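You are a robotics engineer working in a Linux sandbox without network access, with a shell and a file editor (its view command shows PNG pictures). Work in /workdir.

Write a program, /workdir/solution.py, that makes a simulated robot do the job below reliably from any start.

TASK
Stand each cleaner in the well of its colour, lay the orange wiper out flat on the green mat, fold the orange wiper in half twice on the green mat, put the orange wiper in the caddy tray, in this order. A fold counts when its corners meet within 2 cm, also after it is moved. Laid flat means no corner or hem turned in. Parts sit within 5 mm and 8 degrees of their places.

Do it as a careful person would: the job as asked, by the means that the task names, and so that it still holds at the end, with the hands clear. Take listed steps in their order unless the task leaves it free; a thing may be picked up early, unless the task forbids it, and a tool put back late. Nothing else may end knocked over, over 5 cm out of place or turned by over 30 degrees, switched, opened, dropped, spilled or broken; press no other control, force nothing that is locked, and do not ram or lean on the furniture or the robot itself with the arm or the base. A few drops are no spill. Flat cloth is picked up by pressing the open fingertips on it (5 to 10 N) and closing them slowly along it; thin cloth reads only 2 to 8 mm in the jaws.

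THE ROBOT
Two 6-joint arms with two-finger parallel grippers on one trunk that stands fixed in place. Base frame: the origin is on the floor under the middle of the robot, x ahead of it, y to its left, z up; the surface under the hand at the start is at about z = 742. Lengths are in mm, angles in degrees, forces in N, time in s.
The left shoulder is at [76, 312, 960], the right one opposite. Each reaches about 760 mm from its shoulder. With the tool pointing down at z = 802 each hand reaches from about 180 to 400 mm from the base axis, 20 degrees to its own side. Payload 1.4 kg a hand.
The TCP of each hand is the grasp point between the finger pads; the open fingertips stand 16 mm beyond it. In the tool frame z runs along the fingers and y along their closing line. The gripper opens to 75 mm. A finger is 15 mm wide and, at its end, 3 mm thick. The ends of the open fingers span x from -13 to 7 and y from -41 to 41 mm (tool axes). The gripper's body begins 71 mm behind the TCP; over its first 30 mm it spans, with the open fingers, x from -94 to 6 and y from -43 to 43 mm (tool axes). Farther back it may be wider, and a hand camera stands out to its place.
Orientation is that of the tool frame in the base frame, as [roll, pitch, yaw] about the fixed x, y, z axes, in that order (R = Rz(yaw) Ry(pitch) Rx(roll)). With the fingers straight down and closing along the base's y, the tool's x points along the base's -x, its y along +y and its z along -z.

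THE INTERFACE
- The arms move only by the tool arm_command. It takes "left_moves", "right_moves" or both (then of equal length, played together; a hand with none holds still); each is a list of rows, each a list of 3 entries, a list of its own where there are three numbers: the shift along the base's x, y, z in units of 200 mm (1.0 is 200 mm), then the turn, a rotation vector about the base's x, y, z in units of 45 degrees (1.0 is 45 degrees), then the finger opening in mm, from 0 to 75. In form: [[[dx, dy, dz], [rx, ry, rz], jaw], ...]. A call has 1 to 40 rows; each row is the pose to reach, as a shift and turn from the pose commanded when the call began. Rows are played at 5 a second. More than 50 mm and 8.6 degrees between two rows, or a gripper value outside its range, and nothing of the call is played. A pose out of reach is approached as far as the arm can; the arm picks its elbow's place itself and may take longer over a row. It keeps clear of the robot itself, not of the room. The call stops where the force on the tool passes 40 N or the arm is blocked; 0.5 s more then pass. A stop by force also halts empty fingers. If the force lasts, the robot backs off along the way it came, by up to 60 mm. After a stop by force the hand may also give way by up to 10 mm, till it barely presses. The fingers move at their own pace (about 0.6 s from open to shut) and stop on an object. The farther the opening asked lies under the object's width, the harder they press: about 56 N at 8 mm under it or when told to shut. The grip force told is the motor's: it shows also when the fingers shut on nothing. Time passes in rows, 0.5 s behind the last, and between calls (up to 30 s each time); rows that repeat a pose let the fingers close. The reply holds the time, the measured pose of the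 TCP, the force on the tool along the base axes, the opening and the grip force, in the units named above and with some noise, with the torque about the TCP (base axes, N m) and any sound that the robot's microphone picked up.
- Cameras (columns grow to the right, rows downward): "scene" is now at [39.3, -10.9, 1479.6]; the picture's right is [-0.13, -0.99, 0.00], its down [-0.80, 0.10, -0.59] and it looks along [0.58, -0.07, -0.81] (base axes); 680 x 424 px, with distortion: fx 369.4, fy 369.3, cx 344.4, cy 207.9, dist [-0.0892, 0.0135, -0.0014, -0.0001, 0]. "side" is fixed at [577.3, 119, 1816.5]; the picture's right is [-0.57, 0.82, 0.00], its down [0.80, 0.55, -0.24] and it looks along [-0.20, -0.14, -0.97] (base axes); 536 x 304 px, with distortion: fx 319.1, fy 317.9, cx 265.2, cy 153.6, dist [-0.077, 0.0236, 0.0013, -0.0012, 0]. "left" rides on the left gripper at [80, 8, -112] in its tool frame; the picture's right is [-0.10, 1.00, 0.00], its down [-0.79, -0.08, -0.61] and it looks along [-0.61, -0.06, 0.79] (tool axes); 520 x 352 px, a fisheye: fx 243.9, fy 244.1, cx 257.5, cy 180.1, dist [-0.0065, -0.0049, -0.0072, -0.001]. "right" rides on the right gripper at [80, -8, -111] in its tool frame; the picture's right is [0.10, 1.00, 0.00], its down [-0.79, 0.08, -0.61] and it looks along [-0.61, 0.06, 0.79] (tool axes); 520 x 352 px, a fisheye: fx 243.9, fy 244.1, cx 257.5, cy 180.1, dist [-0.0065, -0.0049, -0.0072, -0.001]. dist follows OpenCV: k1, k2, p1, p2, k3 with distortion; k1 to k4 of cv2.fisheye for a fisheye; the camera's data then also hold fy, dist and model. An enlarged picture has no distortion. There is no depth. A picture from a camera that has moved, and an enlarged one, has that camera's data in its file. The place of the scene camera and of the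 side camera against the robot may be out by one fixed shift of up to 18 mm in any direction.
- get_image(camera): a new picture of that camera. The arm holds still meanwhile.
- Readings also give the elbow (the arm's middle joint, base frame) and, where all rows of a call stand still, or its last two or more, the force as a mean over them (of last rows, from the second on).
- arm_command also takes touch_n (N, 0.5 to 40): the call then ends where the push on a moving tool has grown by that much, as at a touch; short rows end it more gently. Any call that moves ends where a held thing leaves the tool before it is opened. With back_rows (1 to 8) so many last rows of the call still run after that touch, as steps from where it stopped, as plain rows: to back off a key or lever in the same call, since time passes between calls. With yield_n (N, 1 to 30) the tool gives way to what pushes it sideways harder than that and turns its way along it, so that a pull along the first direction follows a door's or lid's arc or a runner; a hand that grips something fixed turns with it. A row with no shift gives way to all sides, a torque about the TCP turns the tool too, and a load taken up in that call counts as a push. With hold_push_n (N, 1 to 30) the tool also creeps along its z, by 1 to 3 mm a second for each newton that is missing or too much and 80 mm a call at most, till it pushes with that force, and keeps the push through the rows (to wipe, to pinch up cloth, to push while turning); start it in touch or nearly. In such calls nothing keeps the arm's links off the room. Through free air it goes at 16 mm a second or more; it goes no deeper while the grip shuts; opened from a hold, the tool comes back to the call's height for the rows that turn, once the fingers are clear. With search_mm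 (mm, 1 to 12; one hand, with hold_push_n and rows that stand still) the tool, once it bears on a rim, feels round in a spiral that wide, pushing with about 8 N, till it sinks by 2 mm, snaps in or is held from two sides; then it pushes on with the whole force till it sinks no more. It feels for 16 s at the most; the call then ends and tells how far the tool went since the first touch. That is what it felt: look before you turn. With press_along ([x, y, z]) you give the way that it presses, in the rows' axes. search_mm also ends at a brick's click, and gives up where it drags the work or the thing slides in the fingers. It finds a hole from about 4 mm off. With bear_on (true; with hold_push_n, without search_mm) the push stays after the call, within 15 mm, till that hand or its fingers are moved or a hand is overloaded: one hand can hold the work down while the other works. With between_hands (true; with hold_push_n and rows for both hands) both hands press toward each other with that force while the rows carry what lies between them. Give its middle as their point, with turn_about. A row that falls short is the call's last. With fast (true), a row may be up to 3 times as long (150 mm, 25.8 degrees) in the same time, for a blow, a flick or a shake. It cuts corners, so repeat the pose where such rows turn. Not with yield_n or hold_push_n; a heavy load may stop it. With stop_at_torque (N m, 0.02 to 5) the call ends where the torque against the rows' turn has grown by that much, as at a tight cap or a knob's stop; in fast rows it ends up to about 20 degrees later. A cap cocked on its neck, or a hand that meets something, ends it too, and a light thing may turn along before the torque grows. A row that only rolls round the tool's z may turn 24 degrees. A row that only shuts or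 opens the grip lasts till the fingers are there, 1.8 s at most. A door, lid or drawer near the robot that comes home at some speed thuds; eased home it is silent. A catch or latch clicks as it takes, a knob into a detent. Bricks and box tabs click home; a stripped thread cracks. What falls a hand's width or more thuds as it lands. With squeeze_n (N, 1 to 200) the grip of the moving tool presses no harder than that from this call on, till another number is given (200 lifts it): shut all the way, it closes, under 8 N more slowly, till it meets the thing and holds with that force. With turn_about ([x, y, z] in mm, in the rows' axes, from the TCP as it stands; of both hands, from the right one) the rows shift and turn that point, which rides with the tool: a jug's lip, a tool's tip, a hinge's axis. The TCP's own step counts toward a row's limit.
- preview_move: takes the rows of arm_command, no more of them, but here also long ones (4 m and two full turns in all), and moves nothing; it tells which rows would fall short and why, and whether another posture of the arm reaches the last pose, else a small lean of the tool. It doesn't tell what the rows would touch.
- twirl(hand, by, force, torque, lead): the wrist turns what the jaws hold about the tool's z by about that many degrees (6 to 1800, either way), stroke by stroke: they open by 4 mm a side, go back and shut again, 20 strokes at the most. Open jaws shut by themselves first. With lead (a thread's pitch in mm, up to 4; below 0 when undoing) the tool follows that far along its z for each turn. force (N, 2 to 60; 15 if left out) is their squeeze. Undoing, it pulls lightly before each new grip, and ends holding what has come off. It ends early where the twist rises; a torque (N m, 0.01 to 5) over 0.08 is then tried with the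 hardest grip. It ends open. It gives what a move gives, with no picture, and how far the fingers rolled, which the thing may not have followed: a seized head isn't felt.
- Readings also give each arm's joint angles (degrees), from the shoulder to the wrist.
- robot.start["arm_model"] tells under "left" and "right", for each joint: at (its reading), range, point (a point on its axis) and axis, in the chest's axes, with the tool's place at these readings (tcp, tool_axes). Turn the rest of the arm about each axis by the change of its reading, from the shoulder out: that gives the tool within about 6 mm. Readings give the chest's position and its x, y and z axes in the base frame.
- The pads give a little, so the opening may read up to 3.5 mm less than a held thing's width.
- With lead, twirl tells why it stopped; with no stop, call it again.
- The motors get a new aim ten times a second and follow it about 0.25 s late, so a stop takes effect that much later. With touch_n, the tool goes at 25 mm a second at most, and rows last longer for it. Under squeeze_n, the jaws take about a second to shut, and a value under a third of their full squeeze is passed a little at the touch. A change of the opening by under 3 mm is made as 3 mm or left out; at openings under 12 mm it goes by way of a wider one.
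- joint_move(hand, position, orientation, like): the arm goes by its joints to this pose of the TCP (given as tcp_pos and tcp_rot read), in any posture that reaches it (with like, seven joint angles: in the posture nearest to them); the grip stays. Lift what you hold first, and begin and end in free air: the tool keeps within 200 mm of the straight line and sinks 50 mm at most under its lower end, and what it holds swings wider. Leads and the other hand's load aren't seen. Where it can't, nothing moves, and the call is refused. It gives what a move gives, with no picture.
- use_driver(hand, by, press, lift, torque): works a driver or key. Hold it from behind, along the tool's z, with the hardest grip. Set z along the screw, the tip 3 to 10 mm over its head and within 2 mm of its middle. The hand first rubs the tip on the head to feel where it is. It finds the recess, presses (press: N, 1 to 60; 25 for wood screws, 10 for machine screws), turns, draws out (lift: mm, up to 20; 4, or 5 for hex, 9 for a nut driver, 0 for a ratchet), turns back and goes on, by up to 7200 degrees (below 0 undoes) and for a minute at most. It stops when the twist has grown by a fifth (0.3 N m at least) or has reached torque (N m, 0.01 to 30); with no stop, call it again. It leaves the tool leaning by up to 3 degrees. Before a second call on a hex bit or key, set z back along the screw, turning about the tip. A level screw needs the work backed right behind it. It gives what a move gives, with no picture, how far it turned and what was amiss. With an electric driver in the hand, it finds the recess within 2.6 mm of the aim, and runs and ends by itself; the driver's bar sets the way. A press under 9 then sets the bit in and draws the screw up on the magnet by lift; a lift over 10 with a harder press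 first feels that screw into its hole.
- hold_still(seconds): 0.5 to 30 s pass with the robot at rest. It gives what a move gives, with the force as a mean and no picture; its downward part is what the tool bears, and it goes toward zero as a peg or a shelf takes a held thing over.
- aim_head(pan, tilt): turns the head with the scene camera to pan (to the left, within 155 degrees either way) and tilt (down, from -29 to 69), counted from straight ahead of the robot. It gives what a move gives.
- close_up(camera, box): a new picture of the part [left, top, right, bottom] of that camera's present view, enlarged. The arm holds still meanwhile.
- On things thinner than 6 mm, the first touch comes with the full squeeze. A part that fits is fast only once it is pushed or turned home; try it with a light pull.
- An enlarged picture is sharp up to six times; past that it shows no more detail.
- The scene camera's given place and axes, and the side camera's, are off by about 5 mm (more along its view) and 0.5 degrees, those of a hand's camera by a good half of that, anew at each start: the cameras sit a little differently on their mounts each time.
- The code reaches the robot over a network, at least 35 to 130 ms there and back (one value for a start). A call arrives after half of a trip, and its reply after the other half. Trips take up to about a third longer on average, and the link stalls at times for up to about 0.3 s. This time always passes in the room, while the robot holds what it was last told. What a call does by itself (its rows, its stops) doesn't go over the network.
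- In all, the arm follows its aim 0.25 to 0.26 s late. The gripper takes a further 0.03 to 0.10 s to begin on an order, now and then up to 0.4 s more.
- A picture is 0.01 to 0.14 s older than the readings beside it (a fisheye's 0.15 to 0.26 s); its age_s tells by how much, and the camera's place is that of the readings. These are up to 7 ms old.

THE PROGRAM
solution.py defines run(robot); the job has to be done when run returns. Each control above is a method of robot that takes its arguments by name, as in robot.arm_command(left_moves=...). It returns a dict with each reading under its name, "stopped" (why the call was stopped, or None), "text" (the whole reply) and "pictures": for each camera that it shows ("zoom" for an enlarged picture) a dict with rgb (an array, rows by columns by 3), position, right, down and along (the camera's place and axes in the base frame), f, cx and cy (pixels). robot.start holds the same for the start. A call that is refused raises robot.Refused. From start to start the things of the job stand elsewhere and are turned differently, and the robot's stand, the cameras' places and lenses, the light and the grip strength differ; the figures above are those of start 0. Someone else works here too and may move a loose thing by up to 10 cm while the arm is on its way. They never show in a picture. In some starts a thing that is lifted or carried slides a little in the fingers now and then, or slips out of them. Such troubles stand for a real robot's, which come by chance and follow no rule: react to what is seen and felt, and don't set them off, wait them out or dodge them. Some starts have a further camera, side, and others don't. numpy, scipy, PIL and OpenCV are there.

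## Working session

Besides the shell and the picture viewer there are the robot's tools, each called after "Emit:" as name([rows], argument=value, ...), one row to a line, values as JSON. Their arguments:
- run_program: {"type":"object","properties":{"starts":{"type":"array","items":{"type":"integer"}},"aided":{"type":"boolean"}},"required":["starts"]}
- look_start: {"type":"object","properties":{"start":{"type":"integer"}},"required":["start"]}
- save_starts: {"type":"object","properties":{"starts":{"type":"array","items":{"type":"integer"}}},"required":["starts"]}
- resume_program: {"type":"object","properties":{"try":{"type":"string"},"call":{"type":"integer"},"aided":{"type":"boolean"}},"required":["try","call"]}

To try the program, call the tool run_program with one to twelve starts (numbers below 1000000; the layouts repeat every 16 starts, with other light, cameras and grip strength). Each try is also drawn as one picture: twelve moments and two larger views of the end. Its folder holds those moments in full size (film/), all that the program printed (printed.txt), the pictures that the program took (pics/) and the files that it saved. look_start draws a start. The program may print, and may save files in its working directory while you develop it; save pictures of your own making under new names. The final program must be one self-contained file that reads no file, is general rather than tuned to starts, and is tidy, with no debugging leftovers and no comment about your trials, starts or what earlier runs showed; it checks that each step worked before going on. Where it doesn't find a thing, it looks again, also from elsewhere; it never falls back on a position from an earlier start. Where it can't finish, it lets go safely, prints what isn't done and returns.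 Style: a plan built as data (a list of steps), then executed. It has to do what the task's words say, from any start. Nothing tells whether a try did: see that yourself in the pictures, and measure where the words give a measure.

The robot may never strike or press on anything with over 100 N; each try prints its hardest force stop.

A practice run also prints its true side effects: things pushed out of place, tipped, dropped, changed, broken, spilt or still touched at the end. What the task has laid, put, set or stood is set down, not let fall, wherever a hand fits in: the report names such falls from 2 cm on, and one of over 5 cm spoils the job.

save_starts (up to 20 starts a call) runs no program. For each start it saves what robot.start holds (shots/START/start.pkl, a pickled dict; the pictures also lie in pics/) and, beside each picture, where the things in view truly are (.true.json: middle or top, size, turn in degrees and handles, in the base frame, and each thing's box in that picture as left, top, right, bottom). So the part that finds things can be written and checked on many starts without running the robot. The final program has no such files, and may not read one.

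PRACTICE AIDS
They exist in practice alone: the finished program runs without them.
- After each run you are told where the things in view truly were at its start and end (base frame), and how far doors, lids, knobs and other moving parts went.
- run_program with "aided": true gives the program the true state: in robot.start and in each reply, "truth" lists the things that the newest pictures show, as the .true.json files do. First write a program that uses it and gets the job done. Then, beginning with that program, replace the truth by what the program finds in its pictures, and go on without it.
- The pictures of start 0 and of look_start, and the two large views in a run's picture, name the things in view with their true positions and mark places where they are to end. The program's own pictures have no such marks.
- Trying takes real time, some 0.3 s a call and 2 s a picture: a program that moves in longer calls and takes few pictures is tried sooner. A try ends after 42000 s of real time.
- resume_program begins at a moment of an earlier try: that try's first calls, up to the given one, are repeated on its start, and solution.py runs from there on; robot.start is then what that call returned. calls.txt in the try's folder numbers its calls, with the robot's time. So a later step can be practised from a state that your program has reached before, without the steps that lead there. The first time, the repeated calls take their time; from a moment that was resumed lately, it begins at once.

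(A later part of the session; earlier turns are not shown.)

Emit:
run_program(starts=[0,1,2,3,6,8,11,13], aided=true)

```text
start 0: the program ran to its end; ended at 510 s after 307 calls; force stops 0; side effects: none; picture: runs/101_start0/film.png
truly, at the start (base frame, mm): contact cleaner can middle [615.0, 213.0, 802.0], turned 18.0 degrees; alcohol bottle middle [652.0, 84.0, 790.0], turned 108.0 degrees; swab tube middle [548.0, 140.0, 785.0], turned -62.0 degrees; grease pen middle [538.0, 192.0, 795.0], turned -80.0 degrees; orange wiper middle [439.0, -210.0, 762.0], its own corners [[526.0, -153.0, 743.0], [497.0, -240.0, 743.0], [386.0, -220.0, 743.0], [422.0, -128.0, 752.0]], 26% lying open; green mat top [410.0, -145.0, 742.0], turned 90.0 degrees; caddy tray top [344.0, 180.0, 744.0], turned 90.0 degrees; blue lead middle [344.0, 483.0, 743.0]; black lead middle [344.0, 381.0, 743.0]; brown lead middle [344.0, 585.0, 743.0]; blue plug middle [472.0, 459.0, 746.0], turned -90.0 degrees; blue plug middle [472.0, 507.0, 746.0], turned -90.0 degrees; black plug middle [472.0, 405.0, 746.0], turned -90.0 degrees; brown plug middle [472.0, 561.0, 746.0], turned -90.0 degrees; black plug middle [472.0, 357.0, 746.0], turned -90.0 degrees; brown plug middle [472.0, 609.0, 746.0], turned -90.0 degrees
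truly, at the end (base frame, mm): contact cleaner can middle [474.0, 248.0, 807.0], turned -59.0 degrees; alcohol bottle middle [473.0, 193.0, 795.0], turned 174.0 degrees; swab tube middle [473.0, 146.0, 790.0], turned -132.0 degrees; grease pen middle [473.0, 107.0, 800.0], turned -58.0 degrees; orange wiper middle [439.0, -210.0, 762.0], its own corners [[526.0, -153.0, 743.0], [497.0, -240.0, 743.0], [386.0, -220.0, 743.0], [422.0, -128.0, 752.0]], 26% lying open; green mat top [410.0, -145.0, 742.0], turned 90.0 degrees; caddy tray top [344.0, 180.0, 744.0], turned 90.0 degrees; blue lead middle [344.0, 483.0, 743.0]; brown lead middle [344.0, 585.0, 743.0]; black lead middle [344.0, 381.0, 743.0]; blue plug middle [472.0, 507.0, 746.0], turned -90.0 degrees; blue plug middle [472.0, 459.0, 746.0], turned -90.0 degrees; blue work t-shirt middle [424.0, -666.0, 786.0], its own corners (two of the hem, then the upper outer ends) [[523.0, -709.0, 742.0], [490.0, -690.0, 741.0], [521.0, -626.0, 770.0], [520.0, -640.0, 744.0]], the middle of its top edge [365.0, -645.0, 819.0], 12% lying open; brown plug middle [472.0, 561.0, 746.0], turned -90.0 degrees; black plug middle [472.0, 405.0, 746.0], turned -90.0 degrees; brown plug middle [472.0, 609.0, 746.0], turned -90.0 degrees

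start 1: the program ran to its end; ended at 616 s after 335 calls; force stops 0; side effects: none; picture: runs/101_start1/film.png
truly, at the start (base frame, mm): contact cleaner can middle [619.0, -45.0, 802.0], turned 47.0 degrees; alcohol bottle middle [634.0, 82.0, 790.0], turned 151.0 degrees; swab tube middle [627.0, -135.0, 785.0], turned 178.0 degrees; grease pen middle [486.0, 128.0, 795.0], turned -60.0 degrees; orange wiper middle [339.0, -208.0, 759.0], its own corners [[448.0, -200.0, 746.0], [380.0, -253.0, 743.0], [254.0, -195.0, 745.0], [343.0, -118.0, 757.0]], 27% lying open; green mat top [360.0, -245.0, 742.0], turned 90.0 degrees; caddy tray top [294.0, 80.0, 744.0], turned 90.0 degrees; blue lead middle [294.0, 383.0, 743.0]; brown lead middle [294.0, 485.0, 743.0]; blue plug middle [422.0, 407.0, 746.0], turned -90.0 degrees; brown plug middle [422.0, 461.0, 746.0], turned -90.0 degrees; black lead middle [294.0, 281.0, 743.0]; blue plug middle [422.0, 359.0, 746.0], turned -90.0 degrees; brown plug middle [422.0, 509.0, 746.0], turned -90.0 degrees; black plug middle [422.0, 305.0, 746.0], turned -90.0 degrees; black plug middle [422.0, 257.0, 746.0], turned -90.0 degrees
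truly, at the end (base frame, mm): contact cleaner can middle [425.0, 150.0, 807.0], turned 77.0 degrees; alcohol bottle middle [425.0, 95.0, 795.0], turned -122.0 degrees; swab tube middle [424.0, 47.0, 790.0], turned 58.0 degrees; grease pen middle [424.0, 9.0, 800.0], turned -20.0 degrees; orange wiper middle [339.0, -208.0, 759.0], its own corners [[448.0, -200.0, 746.0], [380.0, -253.0, 743.0], [254.0, -195.0, 745.0], [343.0, -118.0, 757.0]], 27% lying open; green mat top [360.0, -245.0, 742.0], turned 90.0 degrees; caddy tray top [295.0, 81.0, 744.0], turned 90.0 degrees; brown lead middle [294.0, 485.0, 743.0]; blue lead middle [294.0, 383.0, 743.0]; brown plug middle [422.0, 509.0, 746.0], turned -90.0 degrees; brown plug middle [422.0, 461.0, 746.0], turned -90.0 degrees; blue plug middle [422.0, 407.0, 746.0], turned -90.0 degrees; blue plug middle [422.0, 359.0, 746.0], turned -90.0 degrees; black lead middle [294.0, 281.0, 743.0]; black plug middle [422.0, 305.0, 746.0], turned -90.0 degrees; blue work t-shirt middle [374.0, -766.0, 786.0], its own corners (two of the hem, then the upper outer ends) [[472.0, -809.0, 742.0], [440.0, -790.0, 741.0], [470.0, -726.0, 770.0], [470.0, -741.0, 744.0]], the middle of its top edge [315.0, -745.0, 819.0], 12% lying open

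start 2: the program ran to its end; ended at 687 s after 388 calls; force stops 0; side effects: none; picture: runs/101_start2/film.png
truly, at the start (base frame, mm): contact cleaner can middle [621.0, 71.0, 802.0], turned 49.0 degrees; alcohol bottle middle [662.0, -186.0, 790.0], turned -121.0 degrees; swab tube middle [610.0, -21.0, 785.0], turned -82.0 degrees; grease pen middle [540.0, 108.0, 795.0], turned -113.0 degrees; orange wiper middle [430.0, -224.0, 759.0], its own corners [[546.0, -219.0, 745.0], [480.0, -278.0, 743.0], [341.0, -205.0, 744.0], [394.0, -110.0, 752.0]], 30% lying open; green mat top [410.0, -245.0, 742.0], turned 90.0 degrees; caddy tray top [344.0, 80.0, 744.0], turned 90.0 degrees; blue lead middle [344.0, 383.0, 743.0]; brown lead middle [344.0, 485.0, 743.0]; black lead middle [344.0, 281.0, 743.0]; blue plug middle [472.0, 407.0, 746.0], turned -90.0 degrees; brown plug middle [472.0, 461.0, 746.0], turned -90.0 degrees; blue plug middle [472.0, 359.0, 746.0], turned -90.0 degrees; brown plug middle [472.0, 509.0, 746.0], turned -90.0 degrees; black plug middle [472.0, 305.0, 746.0], turned -90.0 degrees; black plug middle [472.0, 257.0, 746.0], turned -90.0 degrees
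truly, at the end (base frame, mm): contact cleaner can middle [484.0, 111.0, 808.0], turned 27.0 degrees; alcohol bottle middle [493.0, 59.0, 796.0], turned -75.0 degrees; swab tube middle [500.0, 12.0, 791.0], turned 19.0 degrees; grease pen middle [506.0, -27.0, 802.0], turned -159.0 degrees; orange wiper middle [430.0, -224.0, 759.0], its own corners [[546.0, -219.0, 745.0], [480.0, -278.0, 743.0], [341.0, -205.0, 744.0], [394.0, -110.0, 752.0]], 30% lying open; green mat top [410.0, -245.0, 742.0], turned 90.0 degrees; caddy tray top [368.0, 23.0, 745.0], turned 99.0 degrees; brown lead middle [344.0, 485.0, 743.0]; blue lead middle [344.0, 383.0, 743.0]; brown plug middle [472.0, 461.0, 746.0], turned -90.0 degrees; brown plug middle [472.0, 509.0, 746.0], turned -90.0 degrees; blue plug middle [472.0, 407.0, 746.0], turned -90.0 degrees; black lead middle [344.0, 281.0, 743.0]; blue plug middle [472.0, 359.0, 746.0], turned -90.0 degrees; black plug middle [472.0, 305.0, 746.0], turned -90.0 degrees; blue work t-shirt middle [424.0, -766.0, 786.0], its own corners (two of the hem, then the upper outer ends) [[522.0, -809.0, 742.0], [490.0, -790.0, 741.0], [520.0, -726.0, 770.0], [520.0, -741.0, 744.0]], the middle of its top edge [365.0, -745.0, 819.0], 12% lying open

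start 3: the program ran to its end; ended at 465 s after 260 calls; force stops 0; side effects: none; picture: runs/101_start3/film.png
truly, at the start (base frame, mm): contact cleaner can middle [503.0, 42.0, 802.0], turned 78.0 degrees; alcohol bottle middle [603.0, 73.0, 790.0], turned 135.0 degrees; swab tube middle [517.0, 159.0, 785.0], turned -176.0 degrees; grease pen middle [502.0, 112.0, 795.0], turned -76.0 degrees; orange wiper middle [415.0, -214.0, 759.0], its own corners [[509.0, -150.0, 743.0], [477.0, -241.0, 743.0], [357.0, -245.0, 743.0], [383.0, -133.0, 766.0]], 29% lying open; green mat top [360.0, -195.0, 742.0], turned 90.0 degrees; caddy tray top [294.0, 130.0, 744.0], turned 90.0 degrees; blue lead middle [294.0, 433.0, 743.0]; brown lead middle [294.0, 535.0, 743.0]; black lead middle [294.0, 331.0, 743.0]; blue plug middle [422.0, 457.0, 746.0], turned -90.0 degrees; blue plug middle [422.0, 409.0, 746.0], turned -90.0 degrees; brown plug middle [422.0, 511.0, 746.0], turned -90.0 degrees; black plug middle [422.0, 355.0, 746.0], turned -90.0 degrees; brown plug middle [422.0, 559.0, 746.0], turned -90.0 degrees; black plug middle [422.0, 307.0, 746.0], turned -90.0 degrees
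truly, at the end (base frame, mm): contact cleaner can middle [417.0, 202.0, 807.0], turned 7.0 degrees; alcohol bottle middle [403.0, 150.0, 795.0], turned 60.0 degrees; swab tube middle [391.0, 104.0, 790.0], turned -141.0 degrees; grease pen middle [381.0, 66.0, 800.0], turned -105.0 degrees; orange wiper middle [415.0, -214.0, 759.0], its own corners [[509.0, -150.0, 743.0], [477.0, -241.0, 743.0], [357.0, -245.0, 743.0], [383.0, -133.0, 766.0]], 29% lying open; green mat top [360.0, -195.0, 742.0], turned 90.0 degrees; caddy tray top [275.0, 169.0, 744.0], turned 75.0 degrees; brown lead middle [294.0, 535.0, 743.0]; blue lead middle [294.0, 433.0, 743.0]; brown plug middle [422.0, 511.0, 746.0], turned -90.0 degrees; blue plug middle [422.0, 457.0, 746.0], turned -90.0 degrees; brown plug middle [422.0, 559.0, 746.0], turned -90.0 degrees; blue plug middle [422.0, 409.0, 746.0], turned -90.0 degrees; black lead middle [294.0, 331.0, 743.0]; black plug middle [422.0, 355.0, 746.0], turned -90.0 degrees; blue work t-shirt middle [374.0, -716.0, 786.0], its own corners (two of the hem, then the upper outer ends) [[472.0, -759.0, 742.0], [440.0, -740.0, 741.0], [470.0, -676.0, 770.0], [470.0, -691.0, 744.0]], the middle of its top edge [315.0, -695.0, 819.0], 12% lying open

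start 6: the program ran to its end; ended at 563 s after 325 calls; force stops 0; side effects: none; picture: runs/101_start6/film.png
truly, at the start (base frame, mm): contact cleaner can middle [587.0, 210.0, 802.0], turned 2.0 degrees; alcohol bottle middle [613.0, 108.0, 790.0], turned 24.0 degrees; swab tube middle [500.0, 161.0, 785.0], turned -124.0 degrees; grease pen middle [533.0, 257.0, 795.0], turned -84.0 degrees; orange wiper middle [363.0, -131.0, 758.0], its own corners [[467.0, -79.0, 747.0], [429.0, -154.0, 743.0], [305.0, -154.0, 743.0], [248.0, -85.0, 743.0]], 30% lying open; green mat top [360.0, -145.0, 742.0], turned 90.0 degrees; caddy tray top [294.0, 180.0, 744.0], turned 90.0 degrees; blue lead middle [294.0, 483.0, 743.0]; black lead middle [294.0, 381.0, 743.0]; brown lead middle [294.0, 585.0, 743.0]; blue plug middle [422.0, 459.0, 746.0], turned -90.0 degrees; blue plug middle [422.0, 507.0, 746.0], turned -90.0 degrees; black plug middle [422.0, 405.0, 746.0], turned -90.0 degrees; brown plug middle [422.0, 561.0, 746.0], turned -90.0 degrees; black plug middle [422.0, 357.0, 746.0], turned -90.0 degrees; brown plug middle [422.0, 609.0, 746.0], turned -90.0 degrees
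truly, at the end (base frame, mm): contact cleaner can middle [424.0, 247.0, 807.0], turned 53.0 degrees; alcohol bottle middle [425.0, 194.0, 795.0], turned 44.0 degrees; swab tube middle [425.0, 147.0, 790.0], turned -56.0 degrees; grease pen middle [424.0, 107.0, 800.0], turned -74.0 degrees; orange wiper middle [363.0, -131.0, 758.0], its own corners [[467.0, -79.0, 747.0], [429.0, -154.0, 743.0], [305.0, -154.0, 743.0], [248.0, -85.0, 743.0]], 30% lying open; green mat top [360.0, -145.0, 742.0], turned 90.0 degrees; caddy tray top [295.0, 180.0, 744.0], turned 90.0 degrees; blue lead middle [294.0, 483.0, 743.0]; brown lead middle [294.0, 585.0, 743.0]; blue plug middle [422.0, 507.0, 746.0], turned -90.0 degrees; black lead middle [294.0, 381.0, 743.0]; blue plug middle [422.0, 459.0, 746.0], turned -90.0 degrees; brown plug middle [422.0, 561.0, 746.0], turned -90.0 degrees; blue work t-shirt middle [374.0, -666.0, 786.0], its own corners (two of the hem, then the upper outer ends) [[472.0, -709.0, 742.0], [440.0, -690.0, 741.0], [470.0, -626.0, 770.0], [470.0, -641.0, 744.0]], the middle of its top edge [315.0, -645.0, 819.0], 12% lying open; black plug middle [422.0, 405.0, 746.0], turned -90.0 degrees; brown plug middle [422.0, 609.0, 746.0], turned -90.0 degrees

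start 8: the program ran to its end; ended at 447 s after 265 calls; force stops 0; side effects: none; picture: runs/101_start8/film.png
truly, at the start (base frame, mm): contact cleaner can middle [688.0, 130.0, 802.0], turned 134.0 degrees; alcohol bottle middle [607.0, 212.0, 790.0], turned -26.0 degrees; swab tube middle [502.0, 162.0, 785.0], turned -116.0 degrees; grease pen middle [617.0, 310.0, 795.0], turned -88.0 degrees; orange wiper middle [334.0, -63.0, 764.0], its own corners [[382.0, 26.0, 750.0], [389.0, -71.0, 743.0], [308.0, -124.0, 743.0], [319.0, 15.0, 789.0]], 21% lying open; green mat top [360.0, -95.0, 742.0], turned 90.0 degrees; caddy tray top [294.0, 230.0, 744.0], turned 90.0 degrees; cleaning caddy middle [325.0, 230.0, 759.0], turned -90.0 degrees; black plug middle [422.0, 407.0, 746.0], turned -90.0 degrees; black lead middle [294.0, 431.0, 743.0]; black plug middle [422.0, 455.0, 746.0], turned -90.0 degrees; blue plug middle [422.0, 509.0, 746.0], turned -90.0 degrees; blue lead middle [294.0, 533.0, 743.0]; blue plug middle [422.0, 557.0, 746.0], turned -90.0 degrees; brown plug middle [422.0, 611.0, 746.0], turned -90.0 degrees; brown lead middle [294.0, 635.0, 743.0]
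truly, at the end (base frame, mm): contact cleaner can middle [422.0, 298.0, 807.0], turned 75.0 degrees; alcohol bottle middle [424.0, 244.0, 795.0], turned -106.0 degrees; swab tube middle [424.0, 197.0, 790.0], turned -178.0 degrees; grease pen middle [423.0, 156.0, 800.0], turned 17.0 degrees; orange wiper middle [334.0, -63.0, 764.0], its own corners [[382.0, 26.0, 750.0], [389.0, -71.0, 743.0], [308.0, -124.0, 743.0], [319.0, 15.0, 789.0]], 21% lying open; green mat top [360.0, -95.0, 742.0], turned 90.0 degrees; caddy tray top [294.0, 230.0, 744.0], turned 90.0 degrees; blue work t-shirt middle [374.0, -616.0, 786.0], its own corners (two of the hem, then the upper outer ends) [[472.0, -659.0, 742.0], [440.0, -640.0, 741.0], [471.0, -576.0, 770.0], [470.0, -591.0, 744.0]], the middle of its top edge [315.0, -595.0, 819.0], 12% lying open; black lead middle [294.0, 431.0, 743.0]; blue lead middle [294.0, 533.0, 743.0]; black plug middle [422.0, 455.0, 746.0], turned -90.0 degrees; blue plug middle [422.0, 509.0, 746.0], turned -90.0 degrees; black plug middle [422.0, 407.0, 746.0], turned -90.0 degrees; blue plug middle [422.0, 557.0, 746.0], turned -90.0 degrees; brown lead middle [294.0, 635.0, 743.0]; brown plug middle [422.0, 611.0, 746.0], turned -90.0 degrees

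start 11: the program ran to its end; ended at 506 s after 306 calls; force stops 0; side effects: none; picture: runs/101_start11/film.png
truly, at the start (base frame, mm): contact cleaner can middle [611.0, 264.0, 802.0], turned -97.0 degrees; alcohol bottle middle [505.0, 226.0, 790.0], turned -3.0 degrees; swab tube middle [613.0, 140.0, 785.0], turned 56.0 degrees; grease pen middle [596.0, 347.0, 795.0], turned -112.0 degrees; orange wiper middle [417.0, -51.0, 760.0], its own corners [[508.0, -3.0, 756.0], [471.0, -87.0, 743.0], [354.0, -55.0, 743.0], [382.0, 34.0, 744.0]], 23% lying open; green mat top [360.0, -45.0, 742.0], turned 90.0 degrees; caddy tray top [294.0, 280.0, 744.0], turned 90.0 degrees; black lead middle [294.0, 481.0, 743.0]; blue lead middle [294.0, 583.0, 743.0]; brown lead middle [294.0, 685.0, 743.0]; black plug middle [422.0, 505.0, 746.0], turned -90.0 degrees; blue plug middle [422.0, 559.0, 746.0], turned -90.0 degrees; black plug middle [422.0, 457.0, 746.0], turned -90.0 degrees; blue plug middle [422.0, 607.0, 746.0], turned -90.0 degrees; brown plug middle [422.0, 661.0, 746.0], turned -90.0 degrees; cleaning caddy middle [325.0, 280.0, 759.0], turned -90.0 degrees
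truly, at the end (base frame, mm): contact cleaner can middle [423.0, 347.0, 807.0], turned -178.0 degrees; alcohol bottle middle [424.0, 294.0, 795.0], turned 38.0 degrees; swab tube middle [423.0, 247.0, 790.0], turned 83.0 degrees; grease pen middle [424.0, 207.0, 800.0], turned 64.0 degrees; orange wiper middle [417.0, -51.0, 760.0], its own corners [[508.0, -3.0, 756.0], [471.0, -87.0, 743.0], [354.0, -55.0, 743.0], [382.0, 34.0, 744.0]], 23% lying open; green mat top [360.0, -45.0, 742.0], turned 90.0 degrees; caddy tray top [294.0, 280.0, 744.0], turned 90.0 degrees; blue work t-shirt middle [374.0, -566.0, 786.0], its own corners (two of the hem, then the upper outer ends) [[472.0, -609.0, 742.0], [440.0, -590.0, 741.0], [470.0, -526.0, 770.0], [470.0, -541.0, 744.0]], the middle of its top edge [315.0, -545.0, 819.0], 12% lying open; black lead middle [294.0, 481.0, 743.0]; blue lead middle [294.0, 583.0, 743.0]; black plug middle [422.0, 505.0, 746.0], turned -90.0 degrees; black plug middle [422.0, 457.0, 746.0], turned -90.0 degrees; blue plug middle [422.0, 559.0, 746.0], turned -90.0 degrees; blue plug middle [422.0, 607.0, 746.0], turned -90.0 degrees; brown lead middle [294.0, 685.0, 743.0]; brown plug middle [422.0, 661.0, 746.0], turned -90.0 degrees

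start 13: the program ran to its end; ended at 271 s after 201 calls; force stops 0; side effects: none; picture: runs/101_start13/film.png
truly, at the start (base frame, mm): contact cleaner can middle [674.0, 68.0, 802.0], turned -38.0 degrees; alcohol bottle middle [613.0, 153.0, 790.0], turned 20.0 degrees; swab tube middle [512.0, 53.0, 785.0], turned 20.0 degrees; grease pen middle [504.0, 214.0, 795.0], turned -81.0 degrees; orange wiper middle [313.0, -187.0, 757.0], its own corners [[402.0, -110.0, 745.0], [382.0, -196.0, 743.0], [289.0, -248.0, 743.0], [199.0, -129.0, 743.0]], 36% lying open; green mat top [360.0, -195.0, 742.0], turned 90.0 degrees; caddy tray top [294.0, 130.0, 744.0], turned 90.0 degrees; blue lead middle [294.0, 433.0, 743.0]; brown lead middle [294.0, 535.0, 743.0]; black lead middle [294.0, 331.0, 743.0]; blue plug middle [422.0, 457.0, 746.0], turned -90.0 degrees; blue plug middle [422.0, 409.0, 746.0], turned -90.0 degrees; brown plug middle [422.0, 511.0, 746.0], turned -90.0 degrees; black plug middle [422.0, 355.0, 746.0], turned -90.0 degrees; brown plug middle [422.0, 559.0, 746.0], turned -90.0 degrees; black plug middle [422.0, 307.0, 746.0], turned -90.0 degrees
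truly, at the end (base frame, mm): contact cleaner can middle [424.0, 198.0, 807.0], turned -83.0 degrees; alcohol bottle middle [424.0, 145.0, 795.0], turned -44.0 degrees; swab tube middle [424.0, 96.0, 790.0], turned -35.0 degrees; grease pen middle [423.0, 56.0, 800.0], turned -100.0 degrees; orange wiper middle [313.0, -187.0, 757.0], its own corners [[402.0, -110.0, 745.0], [382.0, -196.0, 743.0], [289.0, -248.0, 743.0], [199.0, -129.0, 743.0]], 36% lying open; green mat top [360.0, -195.0, 742.0], turned 90.0 degrees; caddy tray top [294.0, 130.0, 744.0], turned 90.0 degrees; brown lead middle [294.0, 535.0, 743.0]; blue lead middle [294.0, 433.0, 743.0]; brown plug middle [422.0, 511.0, 746.0], turned -90.0 degrees; blue plug middle [422.0, 457.0, 746.0], turned -90.0 degrees; brown plug middle [422.0, 559.0, 746.0], turned -90.0 degrees; blue plug middle [422.0, 409.0, 746.0], turned -90.0 degrees; black lead middle [294.0, 331.0, 743.0]; black plug middle [422.0, 355.0, 746.0], turned -90.0 degrees; blue work t-shirt middle [374.0, -716.0, 786.0], its own corners (two of the hem, then the upper outer ends) [[473.0, -759.0, 742.0], [440.0, -740.0, 741.0], [471.0, -676.0, 770.0], [470.0, -691.0, 744.0]], the middle of its top edge [315.0, -695.0, 819.0], 12% lying open
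```

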